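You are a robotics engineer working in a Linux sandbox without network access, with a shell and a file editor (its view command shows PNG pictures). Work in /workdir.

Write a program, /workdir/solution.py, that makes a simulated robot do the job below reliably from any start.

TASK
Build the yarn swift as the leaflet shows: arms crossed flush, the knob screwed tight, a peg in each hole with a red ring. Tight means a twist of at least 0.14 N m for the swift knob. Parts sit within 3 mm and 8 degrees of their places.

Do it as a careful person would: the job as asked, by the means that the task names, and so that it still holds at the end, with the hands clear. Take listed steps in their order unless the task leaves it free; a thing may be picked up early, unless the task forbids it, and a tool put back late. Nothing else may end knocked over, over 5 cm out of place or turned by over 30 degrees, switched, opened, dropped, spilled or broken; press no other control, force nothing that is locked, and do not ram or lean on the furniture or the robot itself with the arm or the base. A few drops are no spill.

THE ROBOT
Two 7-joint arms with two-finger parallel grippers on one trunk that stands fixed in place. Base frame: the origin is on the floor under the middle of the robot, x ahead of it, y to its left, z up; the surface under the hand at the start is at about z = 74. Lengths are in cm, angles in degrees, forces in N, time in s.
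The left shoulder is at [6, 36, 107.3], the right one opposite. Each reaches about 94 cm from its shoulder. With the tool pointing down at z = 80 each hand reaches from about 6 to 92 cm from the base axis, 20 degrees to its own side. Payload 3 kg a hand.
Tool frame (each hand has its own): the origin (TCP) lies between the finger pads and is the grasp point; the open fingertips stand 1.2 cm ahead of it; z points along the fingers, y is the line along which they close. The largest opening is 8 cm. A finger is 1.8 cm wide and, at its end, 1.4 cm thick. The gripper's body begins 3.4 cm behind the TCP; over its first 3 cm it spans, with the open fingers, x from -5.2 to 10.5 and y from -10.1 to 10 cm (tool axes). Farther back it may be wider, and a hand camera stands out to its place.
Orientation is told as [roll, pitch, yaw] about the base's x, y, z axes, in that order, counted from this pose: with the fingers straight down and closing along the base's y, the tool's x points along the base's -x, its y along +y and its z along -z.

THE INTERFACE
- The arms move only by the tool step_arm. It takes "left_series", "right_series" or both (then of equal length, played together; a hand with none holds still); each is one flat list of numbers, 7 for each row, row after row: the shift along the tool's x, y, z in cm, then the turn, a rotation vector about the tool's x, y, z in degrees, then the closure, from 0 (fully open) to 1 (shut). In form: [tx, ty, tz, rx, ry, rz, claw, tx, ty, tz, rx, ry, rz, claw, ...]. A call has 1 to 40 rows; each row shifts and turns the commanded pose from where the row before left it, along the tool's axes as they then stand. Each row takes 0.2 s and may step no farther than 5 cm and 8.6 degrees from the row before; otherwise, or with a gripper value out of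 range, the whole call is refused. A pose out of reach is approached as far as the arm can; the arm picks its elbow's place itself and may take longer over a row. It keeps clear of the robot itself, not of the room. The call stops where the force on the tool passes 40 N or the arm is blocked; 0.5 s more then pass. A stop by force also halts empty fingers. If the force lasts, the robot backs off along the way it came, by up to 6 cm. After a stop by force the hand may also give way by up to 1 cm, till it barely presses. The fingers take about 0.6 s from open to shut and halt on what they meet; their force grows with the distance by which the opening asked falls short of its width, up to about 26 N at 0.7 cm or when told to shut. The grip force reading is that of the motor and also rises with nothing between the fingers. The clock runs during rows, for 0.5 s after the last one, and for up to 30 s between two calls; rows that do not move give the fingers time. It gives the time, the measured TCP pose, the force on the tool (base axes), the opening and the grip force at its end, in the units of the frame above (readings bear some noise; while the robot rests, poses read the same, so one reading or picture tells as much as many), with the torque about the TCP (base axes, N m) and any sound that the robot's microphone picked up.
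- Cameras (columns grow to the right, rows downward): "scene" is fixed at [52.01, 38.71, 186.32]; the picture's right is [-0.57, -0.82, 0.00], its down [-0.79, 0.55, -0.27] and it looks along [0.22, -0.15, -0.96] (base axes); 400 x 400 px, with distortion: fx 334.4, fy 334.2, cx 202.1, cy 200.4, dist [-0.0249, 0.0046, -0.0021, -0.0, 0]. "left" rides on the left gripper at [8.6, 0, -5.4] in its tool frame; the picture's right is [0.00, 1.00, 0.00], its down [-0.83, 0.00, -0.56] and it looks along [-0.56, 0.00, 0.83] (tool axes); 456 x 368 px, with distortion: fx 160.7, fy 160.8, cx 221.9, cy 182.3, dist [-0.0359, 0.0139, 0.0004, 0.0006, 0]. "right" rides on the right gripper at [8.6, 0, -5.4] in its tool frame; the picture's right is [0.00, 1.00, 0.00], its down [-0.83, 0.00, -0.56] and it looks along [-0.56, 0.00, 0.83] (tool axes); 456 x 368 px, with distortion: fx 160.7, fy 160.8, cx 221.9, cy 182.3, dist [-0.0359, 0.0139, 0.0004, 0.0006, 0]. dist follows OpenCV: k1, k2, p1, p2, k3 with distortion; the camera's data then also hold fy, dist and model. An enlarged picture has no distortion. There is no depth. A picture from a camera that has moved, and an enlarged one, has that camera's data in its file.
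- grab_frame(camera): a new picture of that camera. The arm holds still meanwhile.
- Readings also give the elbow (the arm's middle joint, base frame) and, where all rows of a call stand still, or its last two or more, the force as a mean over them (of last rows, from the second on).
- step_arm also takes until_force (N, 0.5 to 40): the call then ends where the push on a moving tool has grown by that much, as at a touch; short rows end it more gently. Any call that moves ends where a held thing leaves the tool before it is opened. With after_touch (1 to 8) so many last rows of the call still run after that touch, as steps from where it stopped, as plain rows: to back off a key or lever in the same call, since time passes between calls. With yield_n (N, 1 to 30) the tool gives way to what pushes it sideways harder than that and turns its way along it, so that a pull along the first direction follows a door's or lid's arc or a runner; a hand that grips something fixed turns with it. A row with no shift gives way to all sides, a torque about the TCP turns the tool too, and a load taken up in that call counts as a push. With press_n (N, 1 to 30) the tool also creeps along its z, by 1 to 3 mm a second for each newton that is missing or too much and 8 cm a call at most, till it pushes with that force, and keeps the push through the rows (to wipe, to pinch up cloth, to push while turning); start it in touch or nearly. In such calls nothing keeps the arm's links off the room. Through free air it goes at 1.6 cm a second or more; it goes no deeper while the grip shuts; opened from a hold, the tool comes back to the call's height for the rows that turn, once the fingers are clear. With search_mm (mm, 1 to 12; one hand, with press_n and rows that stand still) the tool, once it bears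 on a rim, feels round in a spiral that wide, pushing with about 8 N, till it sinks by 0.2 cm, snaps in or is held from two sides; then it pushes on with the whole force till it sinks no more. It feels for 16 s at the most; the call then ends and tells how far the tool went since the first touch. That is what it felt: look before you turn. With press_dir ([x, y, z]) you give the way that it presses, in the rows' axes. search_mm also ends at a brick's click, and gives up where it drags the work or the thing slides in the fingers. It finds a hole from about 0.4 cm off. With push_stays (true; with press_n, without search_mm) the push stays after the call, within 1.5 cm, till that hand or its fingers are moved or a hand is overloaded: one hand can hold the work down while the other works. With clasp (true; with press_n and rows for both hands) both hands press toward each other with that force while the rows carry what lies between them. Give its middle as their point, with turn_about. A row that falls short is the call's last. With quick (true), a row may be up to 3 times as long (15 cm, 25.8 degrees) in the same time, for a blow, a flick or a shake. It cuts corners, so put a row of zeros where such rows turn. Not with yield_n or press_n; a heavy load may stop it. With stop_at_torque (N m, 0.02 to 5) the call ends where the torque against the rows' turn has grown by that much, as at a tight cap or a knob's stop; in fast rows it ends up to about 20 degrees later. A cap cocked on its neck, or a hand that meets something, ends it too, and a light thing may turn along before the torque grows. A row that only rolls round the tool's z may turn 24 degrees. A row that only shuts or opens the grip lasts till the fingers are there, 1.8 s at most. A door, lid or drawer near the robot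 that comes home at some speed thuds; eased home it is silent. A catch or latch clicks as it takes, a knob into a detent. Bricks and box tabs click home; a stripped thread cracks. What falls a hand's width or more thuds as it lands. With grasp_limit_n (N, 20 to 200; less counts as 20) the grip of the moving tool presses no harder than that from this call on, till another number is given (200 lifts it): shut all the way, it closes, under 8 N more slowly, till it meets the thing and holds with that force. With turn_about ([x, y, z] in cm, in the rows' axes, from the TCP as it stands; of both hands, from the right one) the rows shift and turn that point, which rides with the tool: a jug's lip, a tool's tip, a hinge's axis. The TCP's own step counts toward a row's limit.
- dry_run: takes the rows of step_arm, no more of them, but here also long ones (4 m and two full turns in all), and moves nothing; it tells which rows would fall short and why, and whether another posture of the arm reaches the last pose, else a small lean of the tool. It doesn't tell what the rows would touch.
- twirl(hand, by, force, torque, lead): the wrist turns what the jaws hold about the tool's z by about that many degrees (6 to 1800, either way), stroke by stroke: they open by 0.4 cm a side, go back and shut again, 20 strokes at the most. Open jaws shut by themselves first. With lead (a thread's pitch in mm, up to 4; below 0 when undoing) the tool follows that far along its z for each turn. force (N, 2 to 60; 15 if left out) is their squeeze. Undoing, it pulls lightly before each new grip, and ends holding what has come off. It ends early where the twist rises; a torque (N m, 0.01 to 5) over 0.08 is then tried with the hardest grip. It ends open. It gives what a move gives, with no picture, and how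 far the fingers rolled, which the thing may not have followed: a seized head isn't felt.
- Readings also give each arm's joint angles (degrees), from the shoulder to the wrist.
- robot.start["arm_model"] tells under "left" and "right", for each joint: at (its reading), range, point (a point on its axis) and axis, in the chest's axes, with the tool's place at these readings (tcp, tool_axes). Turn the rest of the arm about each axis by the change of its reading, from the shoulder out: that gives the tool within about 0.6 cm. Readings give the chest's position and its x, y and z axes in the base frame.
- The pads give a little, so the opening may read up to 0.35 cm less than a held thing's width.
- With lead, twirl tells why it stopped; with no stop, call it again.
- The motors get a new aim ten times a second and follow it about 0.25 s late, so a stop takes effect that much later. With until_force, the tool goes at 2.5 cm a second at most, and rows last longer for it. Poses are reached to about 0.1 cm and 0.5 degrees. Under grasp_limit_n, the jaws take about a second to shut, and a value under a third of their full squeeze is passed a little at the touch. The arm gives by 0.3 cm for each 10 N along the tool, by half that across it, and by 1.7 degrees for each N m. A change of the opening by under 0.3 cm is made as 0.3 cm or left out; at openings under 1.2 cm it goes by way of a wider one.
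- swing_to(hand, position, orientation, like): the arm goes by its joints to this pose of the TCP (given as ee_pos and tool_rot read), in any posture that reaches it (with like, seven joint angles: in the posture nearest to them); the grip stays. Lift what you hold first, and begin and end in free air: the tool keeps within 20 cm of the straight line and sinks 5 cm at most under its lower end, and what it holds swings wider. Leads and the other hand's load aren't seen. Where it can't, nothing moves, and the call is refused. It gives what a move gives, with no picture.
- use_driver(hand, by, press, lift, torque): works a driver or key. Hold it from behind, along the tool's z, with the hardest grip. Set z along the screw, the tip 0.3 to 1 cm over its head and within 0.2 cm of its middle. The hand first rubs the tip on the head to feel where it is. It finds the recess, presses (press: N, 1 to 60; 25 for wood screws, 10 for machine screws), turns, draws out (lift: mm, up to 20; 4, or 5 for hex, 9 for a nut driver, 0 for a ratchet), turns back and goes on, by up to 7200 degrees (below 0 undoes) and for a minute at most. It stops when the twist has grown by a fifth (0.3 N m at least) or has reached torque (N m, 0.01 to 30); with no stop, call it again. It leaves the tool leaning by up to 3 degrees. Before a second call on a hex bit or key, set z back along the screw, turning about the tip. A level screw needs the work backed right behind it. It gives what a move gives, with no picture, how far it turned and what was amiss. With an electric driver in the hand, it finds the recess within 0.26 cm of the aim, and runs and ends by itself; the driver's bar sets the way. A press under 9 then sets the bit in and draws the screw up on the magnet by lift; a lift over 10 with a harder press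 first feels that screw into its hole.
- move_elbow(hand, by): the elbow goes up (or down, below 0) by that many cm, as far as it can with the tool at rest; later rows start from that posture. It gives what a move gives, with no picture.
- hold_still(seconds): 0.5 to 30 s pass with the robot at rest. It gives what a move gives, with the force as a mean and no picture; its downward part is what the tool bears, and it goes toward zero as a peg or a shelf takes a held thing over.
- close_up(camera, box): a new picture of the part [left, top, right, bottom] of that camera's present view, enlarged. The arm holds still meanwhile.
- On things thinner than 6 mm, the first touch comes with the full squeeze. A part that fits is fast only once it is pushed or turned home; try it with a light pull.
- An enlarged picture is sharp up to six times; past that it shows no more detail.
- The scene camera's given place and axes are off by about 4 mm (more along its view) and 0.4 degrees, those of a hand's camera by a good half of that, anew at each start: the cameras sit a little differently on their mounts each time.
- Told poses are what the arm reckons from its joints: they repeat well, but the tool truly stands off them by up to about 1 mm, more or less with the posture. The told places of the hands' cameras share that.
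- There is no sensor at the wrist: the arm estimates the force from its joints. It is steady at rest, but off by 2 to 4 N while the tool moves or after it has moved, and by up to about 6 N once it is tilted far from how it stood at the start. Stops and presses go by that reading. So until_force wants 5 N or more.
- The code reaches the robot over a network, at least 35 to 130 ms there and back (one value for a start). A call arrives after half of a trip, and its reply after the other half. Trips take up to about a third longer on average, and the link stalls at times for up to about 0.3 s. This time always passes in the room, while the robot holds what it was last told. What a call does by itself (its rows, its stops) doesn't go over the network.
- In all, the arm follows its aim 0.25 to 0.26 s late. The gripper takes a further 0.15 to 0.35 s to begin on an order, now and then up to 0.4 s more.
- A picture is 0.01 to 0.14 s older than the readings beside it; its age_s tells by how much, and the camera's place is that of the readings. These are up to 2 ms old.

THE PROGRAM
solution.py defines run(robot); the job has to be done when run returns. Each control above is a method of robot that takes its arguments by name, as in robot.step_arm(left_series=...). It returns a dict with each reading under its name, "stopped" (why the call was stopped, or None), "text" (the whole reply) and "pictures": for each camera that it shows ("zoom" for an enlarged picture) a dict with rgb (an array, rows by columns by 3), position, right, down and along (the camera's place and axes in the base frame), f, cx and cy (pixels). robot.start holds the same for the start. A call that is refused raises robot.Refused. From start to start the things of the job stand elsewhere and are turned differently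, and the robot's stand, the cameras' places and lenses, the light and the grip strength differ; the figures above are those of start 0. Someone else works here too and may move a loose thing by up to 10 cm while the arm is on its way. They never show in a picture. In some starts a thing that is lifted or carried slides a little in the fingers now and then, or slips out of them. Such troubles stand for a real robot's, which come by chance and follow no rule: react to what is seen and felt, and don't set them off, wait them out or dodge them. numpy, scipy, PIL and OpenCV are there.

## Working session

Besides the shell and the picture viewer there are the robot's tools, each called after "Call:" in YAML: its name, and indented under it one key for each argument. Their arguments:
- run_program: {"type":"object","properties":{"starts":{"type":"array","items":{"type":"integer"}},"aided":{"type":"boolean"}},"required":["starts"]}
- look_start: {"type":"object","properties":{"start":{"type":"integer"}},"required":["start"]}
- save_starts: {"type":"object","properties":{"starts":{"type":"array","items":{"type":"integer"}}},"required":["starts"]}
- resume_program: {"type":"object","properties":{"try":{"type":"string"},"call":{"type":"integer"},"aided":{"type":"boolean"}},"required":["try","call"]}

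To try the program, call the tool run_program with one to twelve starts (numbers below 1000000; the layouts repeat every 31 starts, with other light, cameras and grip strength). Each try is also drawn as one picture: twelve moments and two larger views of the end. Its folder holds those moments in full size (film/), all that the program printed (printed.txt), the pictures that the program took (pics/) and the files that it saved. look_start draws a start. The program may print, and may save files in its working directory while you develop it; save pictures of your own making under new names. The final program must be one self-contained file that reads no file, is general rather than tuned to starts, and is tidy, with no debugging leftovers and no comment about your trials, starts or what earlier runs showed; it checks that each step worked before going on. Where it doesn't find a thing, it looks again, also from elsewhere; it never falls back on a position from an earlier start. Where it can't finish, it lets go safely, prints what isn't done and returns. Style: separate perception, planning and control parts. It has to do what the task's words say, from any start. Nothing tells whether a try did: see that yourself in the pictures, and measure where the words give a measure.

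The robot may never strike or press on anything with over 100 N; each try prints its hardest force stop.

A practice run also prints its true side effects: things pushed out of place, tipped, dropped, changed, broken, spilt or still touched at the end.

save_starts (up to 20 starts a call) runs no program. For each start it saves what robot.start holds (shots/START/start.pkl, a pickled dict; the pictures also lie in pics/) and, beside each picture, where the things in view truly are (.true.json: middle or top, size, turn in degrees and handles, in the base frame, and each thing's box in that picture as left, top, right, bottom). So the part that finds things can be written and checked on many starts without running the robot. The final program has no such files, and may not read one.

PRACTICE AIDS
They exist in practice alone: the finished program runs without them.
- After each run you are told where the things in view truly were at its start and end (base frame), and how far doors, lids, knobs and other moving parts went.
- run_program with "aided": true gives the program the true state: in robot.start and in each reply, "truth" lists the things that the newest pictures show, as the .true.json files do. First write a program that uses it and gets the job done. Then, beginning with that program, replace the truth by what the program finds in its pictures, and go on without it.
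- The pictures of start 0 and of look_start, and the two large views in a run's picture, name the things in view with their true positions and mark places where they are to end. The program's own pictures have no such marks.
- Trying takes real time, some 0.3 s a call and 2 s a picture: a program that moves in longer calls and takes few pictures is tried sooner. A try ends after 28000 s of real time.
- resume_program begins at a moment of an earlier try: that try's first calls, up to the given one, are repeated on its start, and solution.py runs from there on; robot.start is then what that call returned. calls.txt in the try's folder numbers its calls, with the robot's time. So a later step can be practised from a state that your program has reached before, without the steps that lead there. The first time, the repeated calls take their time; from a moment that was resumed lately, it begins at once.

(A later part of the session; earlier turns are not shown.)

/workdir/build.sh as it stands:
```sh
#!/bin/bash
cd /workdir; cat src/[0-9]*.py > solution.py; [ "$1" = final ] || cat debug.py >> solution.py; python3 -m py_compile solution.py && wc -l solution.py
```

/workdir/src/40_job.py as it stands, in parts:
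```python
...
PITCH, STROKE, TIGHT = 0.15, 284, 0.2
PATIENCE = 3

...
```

View /workdir/start0/pics/000_scene.png

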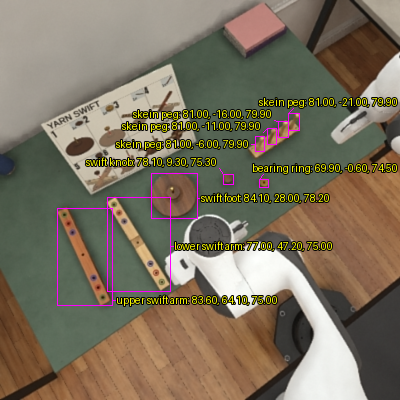

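```bash
cd /workdir && time python3 t11.py 2>&1 | cut -c1-330
```

```text
0 site [66. 11.] from [84. 28.] c2.6 R76 L65 | STAGE knob [ 68.5 -12.5] stage:l t0 c3.7 | foot:l t0 c2.2 | ring:l t0 c1.8 h86/3 | lower:l t0 c1.9 h86/3 | upper:l t4 c4.5 h86/3 | knob:r t0 c1.7 h87/4 | p:r t0 c2.8 | p:r t0 c3.0 | p:r t4 c3.8 | p:l t20 c7.6 0.8s
1 site [74.  0.] from [74.  0.] c2.6 R77 L77 | ring:r t8 c3.5 h86/3 | lower:l t0 c2.1 h86/3 | upper:l t0 c4.7 h86/4 | knob:r t0 c1.5 h87/4 | p:r t0 c2.7 | p:r t0 c3.0 | p:r t4 c3.1 | p NONE!!! 0.7s
2 site [61.  5.] from [70. 10.] c0.0 R69 L63 | foot:l t0 c1.7 | ring:r t0 c1.5 h86/3 | lower:l t0 c1.9 h86/4 | upper:l t0 c4.7 h86/4 | knob:r t0 c1.7 h87/4 | p:r t0 c2.8 | p:r t0 c2.9 | p:r t0 c3.0 | p:r t4 c2.8 0.5s
3 site [66.  7.] from [77. 21.] c0.7 R74 L67 | STAGE knob [ 68.5 -17.5] stage:r t0 c1.7 | foot:l t0 c1.8 | ring:l t0 c1.9 h86/3 | lower:l t0 c1.8 h86/4 | upper:l t0 c5.0 h86/3 | knob:r t0 c1.7 h87/4 | p:r t0 c2.7 | p:r t0 c2.9 | p:r t0 c3.0 | p:r t16 c6.4 0.7s
4 site [62. 11.] from [74. 11.] c0.6 R73 L61 | STAGE ring [ 66. -15.] stage ring NONE!!! | foot:l t0 c1.8 | ring:r t0 c1.6 h86/3 | lower:l t0 c1.8 h86/4 | upper:l t0 c5.0 h86/3 | knob:r t0 c1.5 h87/4 | p:r t0 c2.6 | p:r t0 c2.8 | p:r t0 c2.9 | p:l t12 c4.4 1.1s
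5 site [62.  6.] from [79. -2.] c0.1 R70 L64 | foot:r t10 c3.3 | ring:r t0 c1.6 h86/3 | lower:l t0 c1.8 h86/3 | upper:l t0 c4.8 h86/3 | knob:r t0 c1.4 h87/4 | p:r t0 c2.7 | p:r t0 c2.9 | p:r t0 c3.0 | p:r t8 c3.3 0.5s
6 site [66. 13.] from [77. 23.] c1.3 R77 L64 | foot:l t0 c1.8 | ring:r t0 c2.5 h86/4 | lower:l t0 c1.9 h86/3 | upper:l t12 c5.9 h86/3 | knob:r t0 c2.6 h87/4 | p:r t0 c2.8 | p:r t0 c3.0 | p:r t8 c3.8 | p NONE!!! 0.7s
7 site [61.  8.] from [69. 10.] c0.2 R70 L62 | foot:l t0 c1.7 | ring:r t0 c1.8 h86/4 | lower:l t0 c1.7 h86/3 | upper:l t0 c5.1 h86/3 | knob:r t0 c2.8 h87/3 | p:r t0 c2.7 | p:r t0 c2.9 | p:r t0 c3.0 | p:r t8 c3.9 0.6s
8 site [64.  1.] from [74.  7.] c0.0 R69 L68 | STAGE knob [ 66.  -22.5] stage:r t20 c6.5 | foot:l t0 c1.9 | ring:r t0 c1.9 h86/4 | lower:l t0 c2.0 h86/3 | upper:l t0 c4.4 h86/3 | knob:r t0 c1.8 h87/4 | p:r t0 c2.8 | p:r t0 c2.9 | p:r t0 c3.0 | p:r t4 c3.3 0.8s
9 site [65. 14.] from [65. 14.] c2.8 R78 L63 | STAGE knob [ 66. -10.] stage:r t0 c1.7 | ring:l t8 c3.5 h86/3 | lower:l t0 c1.7 h86/3 | upper:l t0 c4.7 h86/4 | knob:r t0 c1.6 h87/4 | p:r t0 c2.7 | p:r t0 c2.8 | p:r t8 c4.2 | p:l t16 c5.2 0.8s
10 site [64.  1.] from [79. 10.] c0.0 R69 L68 | STAGE knob [ 81. -45.] stage:r t8 c3.3 | foot:l t0 c1.9 | ring:r t-32 c10.6 h86/4 | lower:l t8 c3.1 h86/3 | upper:l t0 c4.7 h86/3 | knob:r t0 c1.9 h87/4 | p:r t0 c2.8 | p:r t0 c2.9 | p:r t0 c3.0 | p:r t4 c3.3 0.9s
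11 site [61.  5.] from [67. 18.] c0.0 R69 L63 | foot:l t0 c1.6 | ring:l t0 c1.9 h86/3 | lower arm NONE!!! 0.4s
12 site [66. -3.] from [75. -3.] c0.0 R68 L72 | foot:r t0 c1.9 | ring:r t0 c1.7 h86/3 | lower:l t12 c3.9 h86/3 | upper:l t0 c5.2 h86/3 | knob:r t0 c1.5 h87/4 | p:r t0 c2.9 | p:r t0 c3.0 | p:r t0 c3.2 | p:r t4 c3.1 0.4s
13 site [62. 16.] from [84.  1.] c1.1 R76 L59 | foot:l t25 c5.3 | ring:r t4 c2.5 h86/4 | lower:l t0 c2.3 h86/3 | upper:l t0 c4.9 h86/3 | knob:r t0 c1.6 h87/4 | p:r t0 c2.7 | p:r t0 c2.8 | p:r t4 c4.5 | p:l t20 c5.2 0.7s
14 site [66.  0.] from [72.  6.] c0.1 R70 L70 | foot:l t0 c1.8 | ring:r t16 c6.6 h86/3 | lower:l t0 c1.9 h86/3 | upper:l t16 c7.7 h86/3 | knob:r t0 c1.7 h87/5 | p:r t0 c2.9 | p:r t0 c3.0 | p:r t0 c3.2 | p:r t8 c3.7 0.8s
15 site [59. 20.] from [82. 24.] c2.2 R77 L55 | STAGE knob [66. -5.] stage knob NONE!!! | foot:l t0 c1.9 | ring:l t0 c1.8 h86/3 | lower:l t0 c1.9 h86/3 | upper:l t8 c5.1 h86/3 | knob:r t0 c1.7 h87/4 | p:r t0 c2.7 | p:r t0 c2.8 | p:r t8 c4.1 | p:l t4 c3.2 1.0s
16 site [66. 17.] from [66. 17.] c3.1 R80 L63 | STAGE knob [66.  -7.5] stage:r t28 c6.8 | ring:l t0 c1.7 h86/3 | lower:l t0 c1.8 h86/3 | upper:l t0 c4.8 h86/3 | knob:r t0 c3.1 h87/4 | p:r t0 c2.7 | p:r t0 c2.8 | p:r t12 c5.0 | p NONE!!! 0.8s
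17 site [63.  2.] from [74.  3.] c1.5 R69 L66 | STAGE knob [ 63.5 -22.5] stage:r t0 c1.6 | foot:l t0 c1.9 | ring:l t0 c1.5 h86/4 | lower:l t0 c1.7 h86/3 | upper:l t0 c4.6 h86/3 | knob:r t0 c1.5 h87/4 | p:r t0 c2.7 | p:r t0 c2.9 | p:r t0 c3.0 | p:r t4 c2.9 0.8s
18 site [61. 28.] from [75. 34.] c2.3 R84 L56 | foot:l t0 c1.7 | ring:l t0 c1.9 h86/3 | lower:l t0 c1.9 h86/3 | upper:l t4 c5.0 h86/3 | knob:l t0 c1.9 h87/4 | p:r t0 c2.7 | p:r t8 c5.5 | p:l t12 c4.7 | p:l t4 c3.5 0.6s
19 site [64. 16.] from [64. 16.] c2.9 R78 L62 | ring:l t0 c1.6 h86/3 | lower:l t0 c1.9 h86/3 | upper:l t0 c4.7 h86/3 | knob:r t0 c1.7 h87/5 | p:r t0 c2.7 | p:r t0 c2.8 | p:r t8 c5.0 | p:l t20 c5.2 0.5s
20 site [62. 10.] from [78.  8.] c2.0 R72 L62 | STAGE knob [ 71.  -12.5] stage:r t0 c2.0 | foot:l t0 c1.9 | ring:r t0 c1.5 h86/3 | lower:l t0 c1.9 h86/3 | upper:l t0 c4.8 h86/3 | knob:r t0 c2.1 h87/5 | p:r t0 c2.7 | p:r t0 c2.9 | p:r t0 c3.0 | p:r t12 c5.5 1.1s
21 site [61.  5.] from [73. 19.] c0.0 R69 L63 | foot:l t0 c1.7 | ring:r t16 c6.2 h86/3 | lower:l t0 c1.8 h86/3 | upper:l t0 c4.7 h86/3 | knob:r t0 c1.6 h87/3 | p:r t0 c2.7 | p:r t0 c2.8 | p:r t0 c3.0 | p:r t4 c2.9 0.8s
22 site [61.  4.] from [65.  1.] c1.8 R68 L64 | STAGE ring [ 81. -35.] stage ring NONE!!! | STAGE knob [ 63.5 -20. ] stage:r t12 c3.7 | foot:l t0 c1.7 | ring:r t0 c2.0 h86/4 | lower:l t0 c2.2 h86/3 | upper:l t0 c4.9 h86/3 | knob:r t0 c1.7 h87/4 | p:r t0 c2.7 | p:r t0 c2.8 | p:r t0 c3.0 | p:r t0 c3.7 1.1s
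23 site [66. 10.] from [74. 12.] c1.0 R76 L65 | foot:l t0 c1.8 | ring:r t0 c2.3 h86/4 | lower:l t0 c2.1 h86/3 | upper:l t0 c5.0 h86/3 | knob:r t0 c1.6 h87/4 | p:r t0 c2.8 | p:r t0 c3.0 | p:r t0 c4.8 | p NONE!!! 0.6s
24 site [66.  5.] from [84. 13.] c2.1 R73 L68 | STAGE knob [ 71. -20.] stage:r t4 c3.0 | foot:l t10 c3.3 | ring:r t0 c1.7 h86/4 | lower:l t0 c1.9 h86/3 | upper:l t0 c4.9 h86/4 | knob:r t0 c1.9 h87/4 | p:r t0 c2.8 | p:r t0 c2.9 | p:r t0 c3.0 | p:r t16 c4.7 0.8s
25 site [61. 15.] from [83. 32.] c0.9 R75 L59 | foot:l t0 c1.9 | ring:l t28 c5.7 h86/3 | lower:l t0 c2.0 h86/3 | upper:l t0 c4.8 h86/3 | knob:r t0 c1.6 h87/4 | p:r t0 c2.7 | p:r t0 c2.8 | p:r t0 c4.5 | p:l t0 c3.3 0.7s
26 site [62. 13.] from [73.  7.] c0.8 R74 L61 | foot:l t0 c1.8 | ring:r t0 c4.1 h90/3 | lower:l t0 c1.9 h86/3 | upper:l t0 c4.7 h86/3 | knob:r t0 c1.5 h87/4 | p:r t0 c2.8 | p:r t0 c2.9 | p:r t0 c3.6 | p:l t20 c5.2 1.0s
27 site [61. 12.] from [79. 12.] c2.1 R73 L60 | STAGE knob [ 58.5 -20. ] stage:l t0 c1.6 | foot:l t0 c1.9 | ring:r t0 c1.5 h86/3 | lower:l t0 c1.9 h86/3 | upper:l t0 c4.8 h86/3 | knob:r t0 c1.4 h87/3 | p:r t0 c2.6 | p:r t0 c2.7 | p:r t0 c2.9 | p:l t8 c3.8 0.6s
28 site [62. 11.] from [71. 21.] c0.6 R73 L61 | foot:l t0 c1.7 | ring:l t12 c3.5 h86/3 | lower:l t0 c1.9 h86/3 | upper:l t0 c4.7 h86/3 | knob:r t0 c2.0 h87/5 | p:r t0 c2.6 | p:r t0 c2.7 | p:r t0 c2.9 | p:l t12 c4.4 0.5s
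29 site [62. 15.] from [79. 23.] c1.1 R76 L60 | STAGE knob [ 66. -10.] stage knob NONE!!! | foot:l t0 c1.8 | ring:l t0 c2.3 h86/3 | lower:l t0 c1.8 h86/3 | upper:l t0 c5.2 h86/3 | knob:r t0 c1.6 h87/4 | p:r t0 c2.7 | p:r t0 c2.8 | p:r t4 c3.6 | p:l t4 c3.4 0.9s
30 site [61. 11.] from [81. 10.] c0.5 R72 L60 | foot:l t5 c2.6 | ring:r t0 c1.4 h86/3 | lower:l t0 c1.8 h86/3 | upper:l t0 c4.9 h86/3 | knob:r t0 c1.7 h87/4 | p:r t0 c2.7 | p:r t0 c2.9 | p:r t0 c3.0 | p:r t12 c5.2 0.6s
real	0m23.658s
user	0m23.625s
sys	0m0.107s
```

```bash
cd /workdir && sed -i 's/^PATIENCE = 3/PATIENCE = 6/' src/40_job.py && ./build.sh
```

```text
1874 solution.py
```

Call:
run_program:
  starts: [124,127,129,131,132,133,134,136,137,138,141,142]

```text
start 124: the program ran to its end; ended at 673 s after 626 calls; force stops 0; side effects: none; picture: runs/021_start124/film.png
truly, at the start (base frame, cm): swift foot middle [84.1, 28.1, 78.2], turned 170.0 degrees; bearing ring middle [69.9, -0.5, 74.5], turned -138.0 degrees; lower swift arm middle [77.0, 47.2, 75.0], turned -1.0 degrees; upper swift arm middle [83.6, 64.2, 75.0], turned 175.0 degrees; skein peg middle [81.0, -6.0, 79.9], turned -90.0 degrees; skein peg middle [81.0, -11.0, 79.9], turned -90.0 degrees; skein peg middle [81.0, -16.0, 79.9], turned -90.0 degrees; skein peg middle [81.0, -21.0, 79.9], turned -90.0 degrees; swift knob middle [78.1, 9.3, 75.3], turned -29.0 degrees
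truly, at the end (base frame, cm): swift foot middle [66.0, 10.9, 78.2], turned 127.0 degrees; lower swift arm middle [66.0, 10.8, 80.0], turned -93.0 degrees; upper swift arm middle [66.0, 10.8, 80.0], turned 176.0 degrees; skein peg middle [78.0, 10.0, 84.9], turned -78.0 degrees; skein peg middle [66.7, 22.8, 84.9], turned -89.0 degrees; skein peg middle [65.2, -1.2, 84.9], turned -111.0 degrees; skein peg middle [54.1, 11.6, 84.9], turned -70.0 degrees; swift knob middle [66.0, 10.9, 82.5], turned -81.0 degrees

[ 541  590.3]    f053 r peg 3 sup 0.94 n347 [ 81.08 -10.93  74.46] y89.9 l0.0 d [ 0.01 -0.02  0.03] [0. 0. 0.] 
[ 546  594.7]    -> reach_for right open 3.4 cost 5.6 tool [81.12, -10.96, 82.8] [0.0, -16.4, 40.8]
[ 547  596.1]    -> close width 1.26
[ 548  598.0] plant right:peg 3
[ 555  606.0]    f054 r held peg 3 sup 0.94 n346 [66.9  22.83 83.83] y43.7 l0.6 d [-0.02  0.03  0.01] [ 0.32  0.45 -0.  ] 
[ 556  606.0]    f055 r lower arm sup 0.94 n719 [65.97 10.9  79.02] y86.4 l0.2 d [0.03 0.09 0.12] [ 0.02 -0.27  0.3 ] 
[ 562  612.4]    f056 r lower arm sup 0.97 n587 [65.96 10.88 79.02] y86.3 l0.2 d [-0.01  0.01 -0.  ] [-0.02  0.04 -0.1 ] 
[ 562  612.4]    -> depth_in_hole 0.83
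[ 568  618.0]    f057 r peg 3 sup 0.95 n366 [66.68 22.79 79.37] y44.0 l0.9 d [-0.1  -0.02 -0.12] [-0.08  0.91 -0.  ] 
[ 568  618.0] reach_for peg 4
[ 575  624.1]    f058 r peg 4 sup 0.89 n427 [81.02 -6.   74.45] y89.9 l0.0 d [-0.06  0.1  -0.05] [0. 0. 0.] 
[ 585  633.1]    f059 r peg 4 sup 0.91 n335 [81.11 -5.96 74.47] y89.9 l0.0 d [ 0.04 -0.09  0.02] [0. 0. 0.] 
[ 590  637.4]    -> reach_for right open 3.4 cost 5.3 tool [81.11, -5.92, 82.89] [0.1, -19.9, 21.8]
[ 591  638.6]    -> close width 1.28
[ 592  640.5] plant right:peg 4
[ 598  645.1]    f060 r held peg 4 sup 0.92 n336 [77.88  9.97 83.7 ] y32.5 l0.6 d [-0.05 -0.02  0.  ] [-0.26  0.29 -0.  ] 
[ 599  645.1]    f061 r upper arm sup 0.95 n692 [66.07 10.91 78.91] y-184.0 l0.1 d [-0.03 -0.08  0.03] [ 0.07  0.38 -0.35] 
[ 608  654.2]    f062 r upper arm sup 0.96 n572 [66.05 10.91 78.93] y-184.0 l0.1 d [0.02 0.   0.02] [-0.07 -0.07  0.01] 
[ 608  654.2]    -> depth_in_hole 0.76
[ 614  660.0]    f063 r peg 4 sup 0.94 n370 [78.11 10.11 79.42] y32.6 l0.5 d [ 0.08 -0.01 -0.01] [ 0.03 -0.52  0.  ] 
[ 614  660.0] inspect
[ 620  669.0]    f064 l foot sup 0.88 n114 [66.14 10.67 73.9 ] y-0.6 l0.0 d [ 0.1  -0.17 -0.01] [0. 0. 0.] 
[ 621  669.0]    f065 l upper arm sup 0.79 n1237 [66.05 10.66 79.02] y-184.5 l0.0 d [0.09 0.02 0.12] [ 0.    0.   -0.55] 
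[ 622  669.0]    f066 l peg 1 sup 0.95 n414 [65.01 -1.08 79.51] y-0.0 l1.1 d [-0.18  0.21  0.11] [1.   0.54 0.  ] 
[ 623  669.0]    f067 l peg 2 sup 0.86 n417 [66.91 22.65 79.49] y-0.0 l0.4 d [-0.18  0.02  0.09] [ 0.01 -0.37 -0.  ] 
[ 624  669.0]    f068 l peg 3 sup 0.91 n416 [78.08  9.75 79.56] y-0.0 l1.0 d [0.07 0.04 0.04] [-0.31 -0.94 -0.  ] 
[ 625  669.0]    f069 l peg 4 sup 0.67 n296 [54.12 11.6  79.37] y0.0 l0.2 d [ 0.03 -0.01 -0.15] [ 0.16 -0.05  0.  ] 
The swift is built.
[ 626  673.4] end

start 127: the program ran to its end; ended at 1056 s after 968 calls; force stops 0; side effects: swift peg1 on the floor; picture: runs/021_start127/film.png
truly, at the start (base frame, cm): swift foot middle [76.6, 20.9, 78.2], turned 26.0 degrees; bearing ring middle [72.4, -4.3, 74.5], turned -37.0 degrees; lower swift arm middle [77.1, 38.8, 75.0], turned -4.0 degrees; upper swift arm middle [81.2, 59.4, 75.0], turned -141.0 degrees; skein peg middle [81.0, -11.0, 79.9], turned -90.0 degrees; skein peg middle [81.0, -16.0, 79.9], turned -90.0 degrees; skein peg middle [81.0, -21.0, 79.9], turned -90.0 degrees; skein peg middle [81.0, -26.0, 79.9], turned -90.0 degrees; swift knob middle [71.0, -15.8, 75.3], turned 123.0 degrees
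truly, at the end (base frame, cm): swift foot middle [65.5, 6.9, 78.2], turned -28.0 degrees; lower swift arm middle [65.5, 7.0, 80.0], turned -99.0 degrees; upper swift arm middle [65.5, 6.9, 80.0], turned 172.0 degrees; skein peg middle [67.4, 18.8, 84.9], turned -64.0 degrees; skein peg middle [24.8, 17.1, 0.8], turned 108.0 degrees; skein peg middle [77.3, 5.2, 84.9], turned -76.0 degrees; skein peg middle [63.6, -4.9, 84.9], turned -105.0 degrees; swift knob middle [65.5, 6.9, 82.5], turned -138.0 degrees
eg 4 sup 0.35 n294 [53.88  8.72 79.36] y-0.0 l1.0 d [ 0.24 -0.24 -0.14] [-0.1  -0.95 -0.01] FAIL
[ 921 1000.1]    -> take_stock missing ['peg 4'] rack [ 81.  -18.4  74. ] foot [65.5  6.9 74. ] ring [65.4  6.9 78. ] lower arm [65.5  6.9 79. ] upper arm [65.5  6.9 79. ] knob [65.5  6.9 81.3] peg 1 [63.3 -4.8 79.5] peg 2 [67.4 18.6 79.5] peg 3 [77.2  4.9 79.3]
[ 934 1019.7] survey s166
[ 934 1019.7] inspect
[ 939 1026.4]    f167 l foot sup 0.96 n121 [65.49  6.89 74.03] y0.0 l0.0 d [ 0.01 -0.04 -0.01] [0. 0. 0.] 
[ 940 1026.4]    f168 l upper arm sup 0.82 n1231 [65.46  6.86 79.01] y-189.9 l0.0 d [ 0.03  0.03 -0.02] [0.   0.   1.06] 
[ 941 1026.4]    f169 l peg 1 sup 0.97 n376 [63.3  -4.85 79.52] y0.0 l0.2 d [-0.12  0.08 -0.01] [-0.09 -0.16  0.  ] 
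[ 942 1026.4]    f170 l peg 2 sup 0.93 n408 [67.4  18.58 79.52] y0.0 l1.1 d [-0.16 -0.12 -0.01] [-0.4   1.01 -0.  ] 
[ 943 1026.4]    f171 l peg 3 sup 0.93 n360 [77.15  4.89 79.29] y-0.0 l2.2 d [-0.13  0.1  -0.22] [ 0.81  2.03 -0.  ] 
[ 944 1026.4]    f172 l peg 4 sup 0.35 n294 [53.92  8.77 79.36] y-0.0 l0.8 d [ 0.28 -0.17 -0.15] [-0.19 -0.81 -0.  ] FAIL
[ 944 1026.4]    -> take_stock missing ['peg 4'] rack [ 81.  -18.4  74. ] foot [65.5  6.9 74. ] ring [65.4  6.9 78. ] lower arm [65.5  6.9 79. ] upper arm [65.5  6.9 79. ] knob [65.5  6.9 81.3] peg 1 [63.3 -4.9 79.5] peg 2 [67.4 18.6 79.5] peg 3 [77.2  4.9 79.3]
[ 957 1045.7] survey s173
[ 957 1045.7] inspect
[ 962 1051.3]    f174 l foot sup 0.92 n116 [65.49  6.88 74.04] y0.0 l0.0 d [-0.   -0.01  0.01] [0. 0. 0.] 
[ 963 1051.3]    f175 l upper arm sup 0.81 n1225 [65.45  6.86 79.  ] y-189.9 l0.0 d [ 0.03  0.03 -0.04] [0.   0.   3.06] 
[ 964 1051.3]    f176 l peg 1 sup 0.98 n376 [63.27 -4.85 79.51] y0.0 l0.1 d [-0.14  0.09 -0.03] [ 0.05 -0.02  0.  ] 
[ 965 1051.3]    f177 l peg 2 sup 0.93 n410 [67.38 18.58 79.53] y0.0 l1.1 d [-0.18 -0.12 -0.  ] [-0.43  1.02 -0.  ] 
[ 966 1051.3]    f178 l peg 3 sup 0.90 n360 [77.16  4.87 79.29] y-0.0 l2.1 d [-0.1   0.09 -0.21] [ 0.76  1.91 -0.  ] 
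[ 967 1051.3]    f179 l peg 4 sup 0.34 n294 [53.93  8.72 79.42] y-0.0 l0.9 d [ 0.3  -0.2  -0.08] [-0.17 -0.84 -0.  ] FAIL
[ 967 1051.3]    -> take_stock missing ['peg 4'] rack [ 81.  -18.4  74. ] foot [65.5  6.9 74. ] ring [65.4  6.9 78. ] lower arm [65.5  6.9 79. ] upper arm [65.4  6.9 79. ] knob [65.5  6.9 81.3] peg 1 [63.3 -4.8 79.5] peg 2 [67.4 18.6 79.5] peg 3 [77.2  4.9 79.3]
not found: peg 4
setback: no peg can be brought to a hole
Not done: peg 4 isn't in a red hole
[ 968 1055.7] end

start 129: the program ran to its end; ended at 352 s after 312 calls; force stops 0; side effects: none; picture: runs/021_start129/film.png
truly, at the start (base frame, cm): swift foot middle [79.1, -1.8, 78.2], turned -76.0 degrees; bearing ring middle [67.6, -15.8, 74.5], turned -136.0 degrees; lower swift arm middle [74.2, 27.5, 75.0], turned 3.0 degrees; upper swift arm middle [86.9, 40.6, 75.0], turned -176.0 degrees; skein peg middle [76.0, -21.0, 79.9], turned -90.0 degrees; skein peg middle [76.0, -26.0, 79.9], turned -90.0 degrees; skein peg middle [76.0, -31.0, 79.9], turned -90.0 degrees; skein peg middle [76.0, -36.0, 79.9], turned -90.0 degrees; swift knob middle [60.8, -17.6, 75.3], turned 114.0 degrees
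truly, at the end (base frame, cm): swift foot middle [62.1, 6.0, 78.2], turned -64.0 degrees; bearing ring middle [62.1, 6.0, 78.5], turned -120.0 degrees; lower swift arm middle [67.4, 15.1, 75.0], turned -32.0 degrees; upper swift arm middle [86.9, 40.6, 75.0], turned -176.0 degrees; skein peg middle [76.0, -21.0, 79.9], turned -90.0 degrees; skein peg middle [76.0, -26.0, 79.9], turned -90.0 degrees; skein peg middle [76.0, -31.0, 79.9], turned -90.0 degrees; skein peg middle [76.0, -36.0, 79.9], turned -90.0 degrees; swift knob middle [60.8, -17.6, 75.3], turned 114.0 degrees
0.03  0.02 -0.  ] [0. 0. 0.] 
[ 252  272.2] lower_onto left:lower arm
[ 253  274.2]    STOP stopped in row 7 (left hand): the force on the tool changed by as much as was asked; the c [62.32, 5.75, 84.31] [-2.2, -3.0, 0.1]
[ 253  274.2]    -> lower_onto False
[ 258  277.4]    f028 l held lower arm sup 0.94 n414 [57.47  4.28 84.92] y-73.7 l0.2 d [ 0.06  0.06 -0.03] [ 0.11 -0.01 -0.06] 
[ 259  277.4]    f029 l foot sup 0.85 n324 [62.2   5.75 73.97] y36.0 l0.0 d [-0.01 -0.02 -0.01] [0. 0. 0.] 
[ 263  281.7] lower_onto left:lower arm
[ 264  283.4]    STOP stopped in row 6 (left hand): the force on the tool changed by as much as was asked; the c [62.23, 5.79, 84.32] [-1.2, -0.3, 0.7]
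[ 264  283.4]    -> lower_onto False
setback: the lower arm doesn't go on the spindle
[ 265  284.2] look_around
[ 266  286.0]    STOP stopped in row 5 (left hand): the held thing left the tool; the commanded pose is now the  [58.82, 14.48, 89.71] [0.0, -3.1, 0.3]
setback: the lower arm slipped out of the fingers
[ 266  286.0] look_around
[ 281  306.6] survey s030
[ 281  306.6]    -> take_stock missing [] upper arm [86.9 40.2 74. ] rack [ 76.  -28.4  74. ] peg 1 [ 76.3 -36.3  74.5] peg 2 [ 76.2 -31.3  74.5] peg 3 [ 76.2 -26.3  74.5] peg 4 [ 76.2 -21.3  74.5] knob [ 61.  -17.8  74. ] foot [62.2  5.7 74. ] ring [62.3  5.9 78. ] lower arm [68.3 14.1 74. ]
[ 281  306.6] reach_for lower arm
setback: no hand can take the lower arm
[ 281  306.6] look_around
[ 295  326.8] survey s031
[ 295  326.8]    -> take_stock missing [] upper arm [86.9 40.2 74. ] rack [ 76.  -28.4  74. ] peg 1 [ 76.3 -36.3  74.5] peg 2 [ 76.2 -31.3  74.5] peg 3 [ 76.2 -26.3  74.5] peg 4 [ 76.2 -21.3  74.5] knob [ 61.  -17.8  74. ] foot [62.2  5.7 74. ] ring [62.3  5.9 78. ] lower arm [68.3 14.1 74. ]
[ 295  326.8] reach_for lower arm
setback: no hand can take the lower arm
[ 295  326.8] look_around
[ 310  346.7] survey s032
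[ 310  346.7]    -> take_stock missing [] upper arm [86.9 40.2 74. ] rack [ 76.  -28.4  74. ] peg 1 [ 76.3 -36.3  74.5] peg 2 [ 76.2 -31.3  74.5] peg 3 [ 76.2 -26.3  74.5] peg 4 [ 76.2 -21.3  74.5] knob [ 61.  -17.8  74. ] foot [62.2  5.7 74. ] ring [62.3  5.9 78. ] lower arm [68.3 14.1 74. ]
[ 310  346.7] reach_for lower arm
setback: no hand can take the lower arm
Not done: the lower arm isn't mounted; the upper arm isn't mounted; the knob isn't mounted; the knob isn't tight; peg 1 isn't in a red hole; peg 2 isn't in a red hole; peg 3 isn't in a red hole; peg 4 isn't in a red hole
[ 312  351.8] end

start 131: the program ran to its end; ended at 919 s after 821 calls; force stops 0; side effects: swift peg1 on the floor; swift peg2 on the floor; picture: runs/021_start131/film.png
truly, at the start (base frame, cm): swift foot middle [69.3, 10.5, 78.2], turned -97.0 degrees; bearing ring middle [71.3, -4.3, 74.5], turned 28.0 degrees; lower swift arm middle [72.8, 27.5, 75.0], turned 167.0 degrees; upper swift arm middle [81.5, 45.6, 75.0], turned -31.0 degrees; skein peg middle [76.0, -21.0, 79.9], turned -90.0 degrees; skein peg middle [76.0, -26.0, 79.9], turned -90.0 degrees; skein peg middle [76.0, -31.0, 79.9], turned -90.0 degrees; skein peg middle [76.0, -36.0, 79.9], turned -90.0 degrees; swift knob middle [73.2, -11.6, 75.3], turned 34.0 degrees
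truly, at the end (base frame, cm): swift foot middle [61.1, 8.8, 78.2], turned -138.0 degrees; lower swift arm middle [61.1, 8.8, 80.0], turned 79.0 degrees; upper swift arm middle [61.1, 8.8, 80.0], turned -11.0 degrees; skein peg middle [73.0, -0.2, 74.8], turned 3.0 degrees; skein peg middle [18.4, -31.0, 0.8], turned 43.0 degrees; skein peg middle [33.0, -29.9, 0.8], turned -75.0 degrees; skein peg middle [49.3, 11.1, 84.9], turned -43.0 degrees; swift knob middle [61.1, 8.8, 82.5], turned -90.0 degrees
    f130 l peg 1 sup 0.69 n268 [49.29 11.21 79.33] y0.0 l0.6 d [-0.01  0.1  -0.26] [ 0.62 -0.02  0.  ] 
[ 774  862.1]    -> take_stock missing ['peg 2', 'peg 3', 'peg 4'] rack [ 75.9 -28.5  74. ] foot [61.1  8.8 74.1] ring [61.1  8.8 78.1] lower arm [61.1  8.8 79.1] upper arm [61.1  8.8 79.1] knob [61.1  8.8 81.3] peg 1 [49.3 11.2 79.3]
[ 787  881.8] survey s131
[ 787  881.8] inspect
[ 792  888.5]    f132 l foot sup 0.91 n118 [61.12  8.81 74.07] y0.0 l0.0 d [ 0.01 -0.02  0.01] [0. 0. 0.] 
[ 793  888.5]    f133 l upper arm sup 0.83 n1214 [61.08  8.83 79.11] y-190.9 l0.0 d [ 0.04 -0.01  0.04] [0.   0.   0.09] 
[ 794  888.5]    f134 l peg 1 sup 0.22 n372 [58.55 -2.67 79.5 ] y0.0 l1.9 d [-0.3   0.31 -0.07] [ 0.37 -1.86 -0.  ] FAIL
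[ 795  888.5]    f135 l peg 1 sup 0.15 n368 [63.13 20.71 79.48] y0.0 l0.3 d [-0.26  0.12 -0.09] [ 0.23 -0.19  0.  ] FAIL
[ 796  888.5]    f136 l peg 1 sup 0.25 n370 [72.95  6.82 79.58] y-0.0 l0.7 d [ 0.08  0.26 -0.03] [-0.74  0.12 -0.01] FAIL
[ 797  888.5]    f137 l peg 1 sup 0.69 n270 [49.3  11.21 79.38] y0.0 l0.6 d [-0.    0.11 -0.23] [ 0.63 -0.04  0.  ] 
[ 797  888.5]    -> take_stock missing ['peg 2', 'peg 3', 'peg 4'] rack [ 75.9 -28.5  74. ] foot [61.1  8.8 74.1] ring [61.1  8.8 78.1] lower arm [61.1  8.8 79.1] upper arm [61.1  8.8 79.1] knob [61.1  8.8 81.3] peg 1 [49.3 11.2 79.4]
[ 810  909.3] survey s138
[ 810  909.3] inspect
[ 815  914.8]    f139 l foot sup 0.86 n118 [61.14  8.82 74.07] y0.0 l0.0 d [0.02 0.02 0.  ] [0. 0. 0.] 
[ 816  914.8]    f140 l upper arm sup 0.83 n1224 [61.1   8.84 79.1 ] y-190.9 l0.0 d [ 0.04 -0.    0.03] [0.  0.  3.1] 
[ 817  914.8]    f141 l peg 1 sup 0.19 n370 [58.57 -2.75 79.46] y0.0 l0.9 d [-0.3   0.21 -0.11] [-0.41 -0.83  0.  ] FAIL
[ 818  914.8]    f142 l peg 1 sup 0.17 n368 [63.29 20.32 79.48] y-0.0 l1.1 d [-0.12 -0.28 -0.09] [-0.49 -1.03  0.  ] FAIL
[ 819  914.8]    f143 l peg 1 sup 0.25 n370 [73.02  6.86 79.57] y-0.0 l0.7 d [ 0.14  0.29 -0.03] [-0.68  0.16 -0.  ] FAIL
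[ 820  914.8]    f144 l peg 1 sup 0.67 n270 [49.32 11.22 79.37] y0.0 l0.6 d [ 0.    0.11 -0.22] [ 0.63 -0.06  0.  ] 
[ 820  914.8]    -> take_stock missing ['peg 2', 'peg 3', 'peg 4'] rack [ 75.9 -28.5  74. ] foot [61.1  8.8 74.1] ring [61.1  8.8 78.1] lower arm [61.1  8.8 79.1] upper arm [61.1  8.8 79.1] knob [61.1  8.8 81.3] peg 1 [49.3 11.2 79.4]
not found: peg 2, peg 3, peg 4
setback: no peg can be brought to a hole
Not done: peg 2 isn't in a red hole; peg 3 isn't in a red hole; peg 4 isn't in a red hole
[ 821  918.9] end

start 132: the program ran to its end; ended at 453 s after 380 calls; force stops 0; side effects: none; picture: runs/021_start132/film.png
truly, at the start (base frame, cm): swift foot middle [74.5, 7.5, 78.2], turned 21.0 degrees; bearing ring middle [69.6, -14.6, 74.5], turned 18.0 degrees; lower swift arm middle [83.5, 30.9, 75.0], turned 5.0 degrees; upper swift arm middle [70.4, 47.3, 75.0], turned 9.0 degrees; skein peg middle [76.0, -21.0, 79.9], turned -90.0 degrees; skein peg middle [76.0, -26.0, 79.9], turned -90.0 degrees; skein peg middle [76.0, -31.0, 79.9], turned -90.0 degrees; skein peg middle [76.0, -36.0, 79.9], turned -90.0 degrees; swift knob middle [88.7, -20.1, 75.3], turned 119.0 degrees
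truly, at the end (base frame, cm): 
ck missing [] rack [ 76.1 -28.6  74. ] peg 1 [ 76.1 -36.1  74.5] peg 2 [ 76.1 -31.1  74.5] peg 3 [ 76.1 -26.1  74.5] peg 4 [ 76.1 -21.1  74.5] foot [64.2  1.3 73.8] ring [64.2  1.4 77.9] lower arm [64.2  1.3 78.8] upper arm [64.1  1.3 78.9] knob [ 58.4 -10.3  74. ]
[ 321  374.7] reach_for knob
setback: no hand can take the knob
[ 321  374.7] look_around
[ 335  394.3] survey s036
[ 335  394.3] inspect
[ 340  399.8]    f037 l foot sup 0.88 n238 [64.24  1.27 73.82] y-30.4 l0.0 d [ 0.04  0.   -0.03] [0. 0. 0.] 
[ 341  399.8]    f038 l upper arm sup 0.89 n1406 [64.12  1.28 78.94] y-165.9 l0.0 d [ 0.11 -0.04  0.12] [0.   0.   0.12] 
[ 341  399.8]    -> take_stock missing [] rack [ 76.1 -28.6  74. ] peg 1 [ 76.1 -36.1  74.5] peg 2 [ 76.1 -31.1  74.5] peg 3 [ 76.1 -26.1  74.5] peg 4 [ 76.1 -21.1  74.5] foot [64.2  1.3 73.8] ring [64.3  1.4 77.8] lower arm [64.2  1.3 78.8] upper arm [64.1  1.3 78.9] knob [ 58.4 -10.3  74. ]
[ 341  399.8] reach_for knob
setback: no hand can take the knob
[ 341  399.8] look_around
[ 354  418.3] survey s039
[ 354  418.3] inspect
[ 359  423.9]    f040 l foot sup 0.90 n239 [64.24  1.25 73.76] y-30.4 l0.0 d [ 0.01 -0.01 -0.06] [0. 0. 0.] 
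[ 360  423.9]    f041 l upper arm sup 0.88 n1404 [64.1   1.27 78.93] y-165.9 l0.0 d [ 0.13 -0.06  0.17] [0.   0.   0.13] 
[ 360  423.9]    -> take_stock missing [] rack [ 76.1 -28.6  74. ] peg 1 [ 76.1 -36.1  74.5] peg 2 [ 76.1 -31.1  74.5] peg 3 [ 76.1 -26.1  74.5] peg 4 [ 76.1 -21.1  74.5] foot [64.2  1.2 73.8] ring [64.3  1.4 77.8] lower arm [64.2  1.2 78.8] upper arm [64.1  1.3 78.9] knob [ 58.4 -10.3  74. ]
[ 360  423.9] reach_for knob
setback: no hand can take the knob
[ 360  423.9] look_around
[ 373  442.7] survey s042
[ 373  442.7] inspect
[ 378  448.4]    f043 l foot sup 0.91 n237 [64.26  1.24 73.74] y-30.4 l0.0 d [ 0.02  0.   -0.02] [0. 0. 0.] 
[ 379  448.4]    f044 l upper arm sup 0.89 n1403 [64.11  1.28 78.93] y-165.9 l0.0 d [ 0.13 -0.07  0.19] [0.   0.   0.12] 
[ 379  448.4]    -> take_stock missing [] rack [ 76.1 -28.6  74. ] peg 1 [ 76.1 -36.1  74.5] peg 2 [ 76.1 -31.1  74.5] peg 3 [ 76.1 -26.1  74.5] peg 4 [ 76.1 -21.1  74.5] foot [64.3  1.2 73.7] ring [64.3  1.4 77.8] lower arm [64.3  1.2 78.7] upper arm [64.1  1.3 78.9] knob [ 58.4 -10.3  74. ]
[ 379  448.4] reach_for knob
setback: no hand can take the knob
Not done: the knob isn't mounted; the knob isn't tight; peg 1 isn't in a red hole; peg 2 isn't in a red hole; peg 3 isn't in a red hole; peg 4 isn't in a red hole
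[ 380  452.5] end

start 133: the program ran to its end; ended at 901 s after 744 calls; force stops 0; side effects: swift upper is still touched; picture: runs/021_start133/film.png
truly, at the start (base frame, cm): swift foot middle [65.3, 14.2, 78.2], turned -162.0 degrees; bearing ring middle [82.5, 10.5, 74.5], turned 133.0 degrees; lower swift arm middle [72.0, 31.3, 75.0], turned -11.0 degrees; upper swift arm middle [76.7, 54.0, 75.0], turned 23.0 degrees; skein peg middle [76.0, -11.0, 79.9], turned -90.0 degrees; skein peg middle [76.0, -16.0, 79.9], turned -90.0 degrees; skein peg middle [76.0, -21.0, 79.9], turned -90.0 degrees; skein peg middle [76.0, -26.0, 79.9], turned -90.0 degrees; swift knob middle [65.6, -5.4, 75.3], turned -122.0 degrees
truly, at the end (base frame, cm): swift foot middle [48.3, 48.0, 101.4], turned -171.0 degrees; lower swift arm middle [48.8, 48.0, 103.1], turned -90.0 degrees; upper swift arm middle [48.8, 48.0, 103.3], turned 0.0 degrees; skein peg middle [76.0, -11.0, 79.9], turned -90.0 degrees; skein peg middle [76.0, -16.0, 79.9], turned -90.0 degrees; skein peg middle [76.0, -21.0, 79.9], turned -90.0 degrees; skein peg middle [76.0, -26.0, 79.9], turned -90.0 degrees; swift knob middle [49.5, 48.1, 105.5], turned 27.0 degrees
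1225
[ 632  743.2]    f060 r knob sup 0.78 n306 [65.48 14.26 81.18] y-3.0 l0.0 d [ 0.05 -0.01 -0.01] [0. 0. 0.] 
[ 638  749.3]    -> close width 3.30
stroke 0.1577643436401699 0.1375
setback: the knob doesn't get tight
[ 639  752.9] look_around
[ 654  776.3] survey s061
[ 654  776.3] inspect
[ 659  781.6]    f062 l foot sup 0.88 n104 [65.77 14.19 73.71] y0.0 l0.0 d [ 0.29 -0.07 -0.12] [0. 0. 0.] 
[ 660  781.6]    f063 l upper arm sup 0.89 n1265 [65.54 14.25 78.99] y-224.5 l0.0 d [0.2  0.12 0.28] [0.   0.   0.49] 
[ 660  781.6]    -> take_stock missing [] foot [65.8 14.2 73.7] rack [ 76.  -18.5  74. ] peg 1 [ 75.8 -26.2  74.5] peg 2 [ 75.8 -21.2  74.5] peg 3 [ 75.8 -16.2  74.5] peg 4 [ 75.8 -11.2  74.5] ring [65.7 14.1 77.7] lower arm [65.8 14.2 78.7] upper arm [65.5 14.2 79. ] knob [65.8 14.2 81.1]
[ 660  781.6] reach_for upper arm
[ 665  787.3]    f064 l upper arm sup 0.92 n599 [65.51 14.23 78.95] y-224.5 l0.0 d [ 0.01  0.04 -0.04] [ 0.    0.   -0.01] 
[ 665  787.3]    -> read_rings {'lower arm': 12.0, 'upper arm': 12.0}
[ 675  797.3]    f065 l upper arm sup 0.97 n310 [65.52 14.26 78.94] y-224.5 l0.0 d [ 0.02 -0.03 -0.01] [0. 0. 0.] 
[ 679  800.9]    -> reach_for left open 5.6 cost 5.0 tool [62.78, 16.93, 80.43] [0.0, -7.9, -44.9]
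[ 680  802.6]    -> close width 3.40
[ 681  804.4] thread_on left:upper arm
[ 687  809.1]    f066 l held upper arm sup 0.56 n558 [62.36 10.65 84.42] y-44.2 l1.7 d [-0.01  0.07 -0.13] [0.11 1.58 0.58] FAIL
[ 688  809.1]    f067 l held upper arm sup 0.53 n611 [62.36 10.65 84.42] y-44.2 l1.7 d [-0.01  0.07 -0.13] [0.06 1.57 0.6 ] FAIL
setback: the upper arm can't be made out in the fingers
[ 688  809.1] look_around
[ 702  832.0] survey s068
[ 702  832.0] inspect
[ 707  839.1]    f069 l foot sup 0.00 n0 [ 78.54 -13.31  74.  ] y0.0 l0.0 d [0. 0. 0.] [0. 0. 0.] FAIL
setback: the foot isn't where it was last seen
[ 707  839.1] look_around
[ 720  861.1] survey s070
[ 720  861.1] inspect
[ 725  868.2]    f071 l foot sup 0.00 n0 [ 78.48 -13.29  74.  ] y0.0 l0.0 d [0. 0. 0.] [0. 0. 0.] FAIL
setback: the foot isn't where it was last seen
[ 725  868.2] look_around
[ 738  888.7] survey s072
[ 738  888.7] inspect
[ 743  895.9]    f073 l foot sup 0.00 n0 [ 78.5  -13.25  74.  ] y0.0 l0.0 d [0. 0. 0.] [0. 0. 0.] FAIL
setback: the foot isn't where it was last seen
Not done: the upper arm isn't mounted; the knob isn't tight; peg 1 isn't in a red hole; peg 2 isn't in a red hole; peg 3 isn't in a red hole; peg 4 isn't in a red hole
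[ 744  901.0] end

start 134: the program ran to its end; ended at 696 s after 602 calls; force stops 0; side effects: none; picture: runs/021_start134/film.png
truly, at the start (base frame, cm): swift foot middle [78.8, 10.1, 78.2], turned 140.0 degrees; bearing ring middle [87.4, -5.3, 74.5], turned 16.0 degrees; lower swift arm middle [85.9, 28.0, 75.0], turned 6.0 degrees; upper swift arm middle [77.8, 41.6, 75.0], turned -11.0 degrees; skein peg middle [76.0, -21.0, 79.9], turned -90.0 degrees; skein peg middle [76.0, -26.0, 79.9], turned -90.0 degrees; skein peg middle [76.0, -31.0, 79.9], turned -90.0 degrees; skein peg middle [76.0, -36.0, 79.9], turned -90.0 degrees; swift knob middle [85.9, -39.1, 75.3], turned 147.0 degrees
truly, at the end (base frame, cm): swift foot middle [63.9, 0.9, 78.2], turned 112.0 degrees; lower swift arm middle [63.9, 0.9, 80.0], turned -93.0 degrees; upper swift arm middle [63.8, 0.9, 80.0], turned -3.0 degrees; skein peg middle [64.6, 12.9, 84.9], turned -95.0 degrees; skein peg middle [75.8, 0.2, 84.9], turned -108.0 degrees; skein peg middle [63.2, -11.1, 84.9], turned -110.0 degrees; skein peg middle [51.8, 1.6, 84.9], turned -50.0 degrees; swift knob middle [63.9, 0.9, 82.5], turned -53.0 degrees
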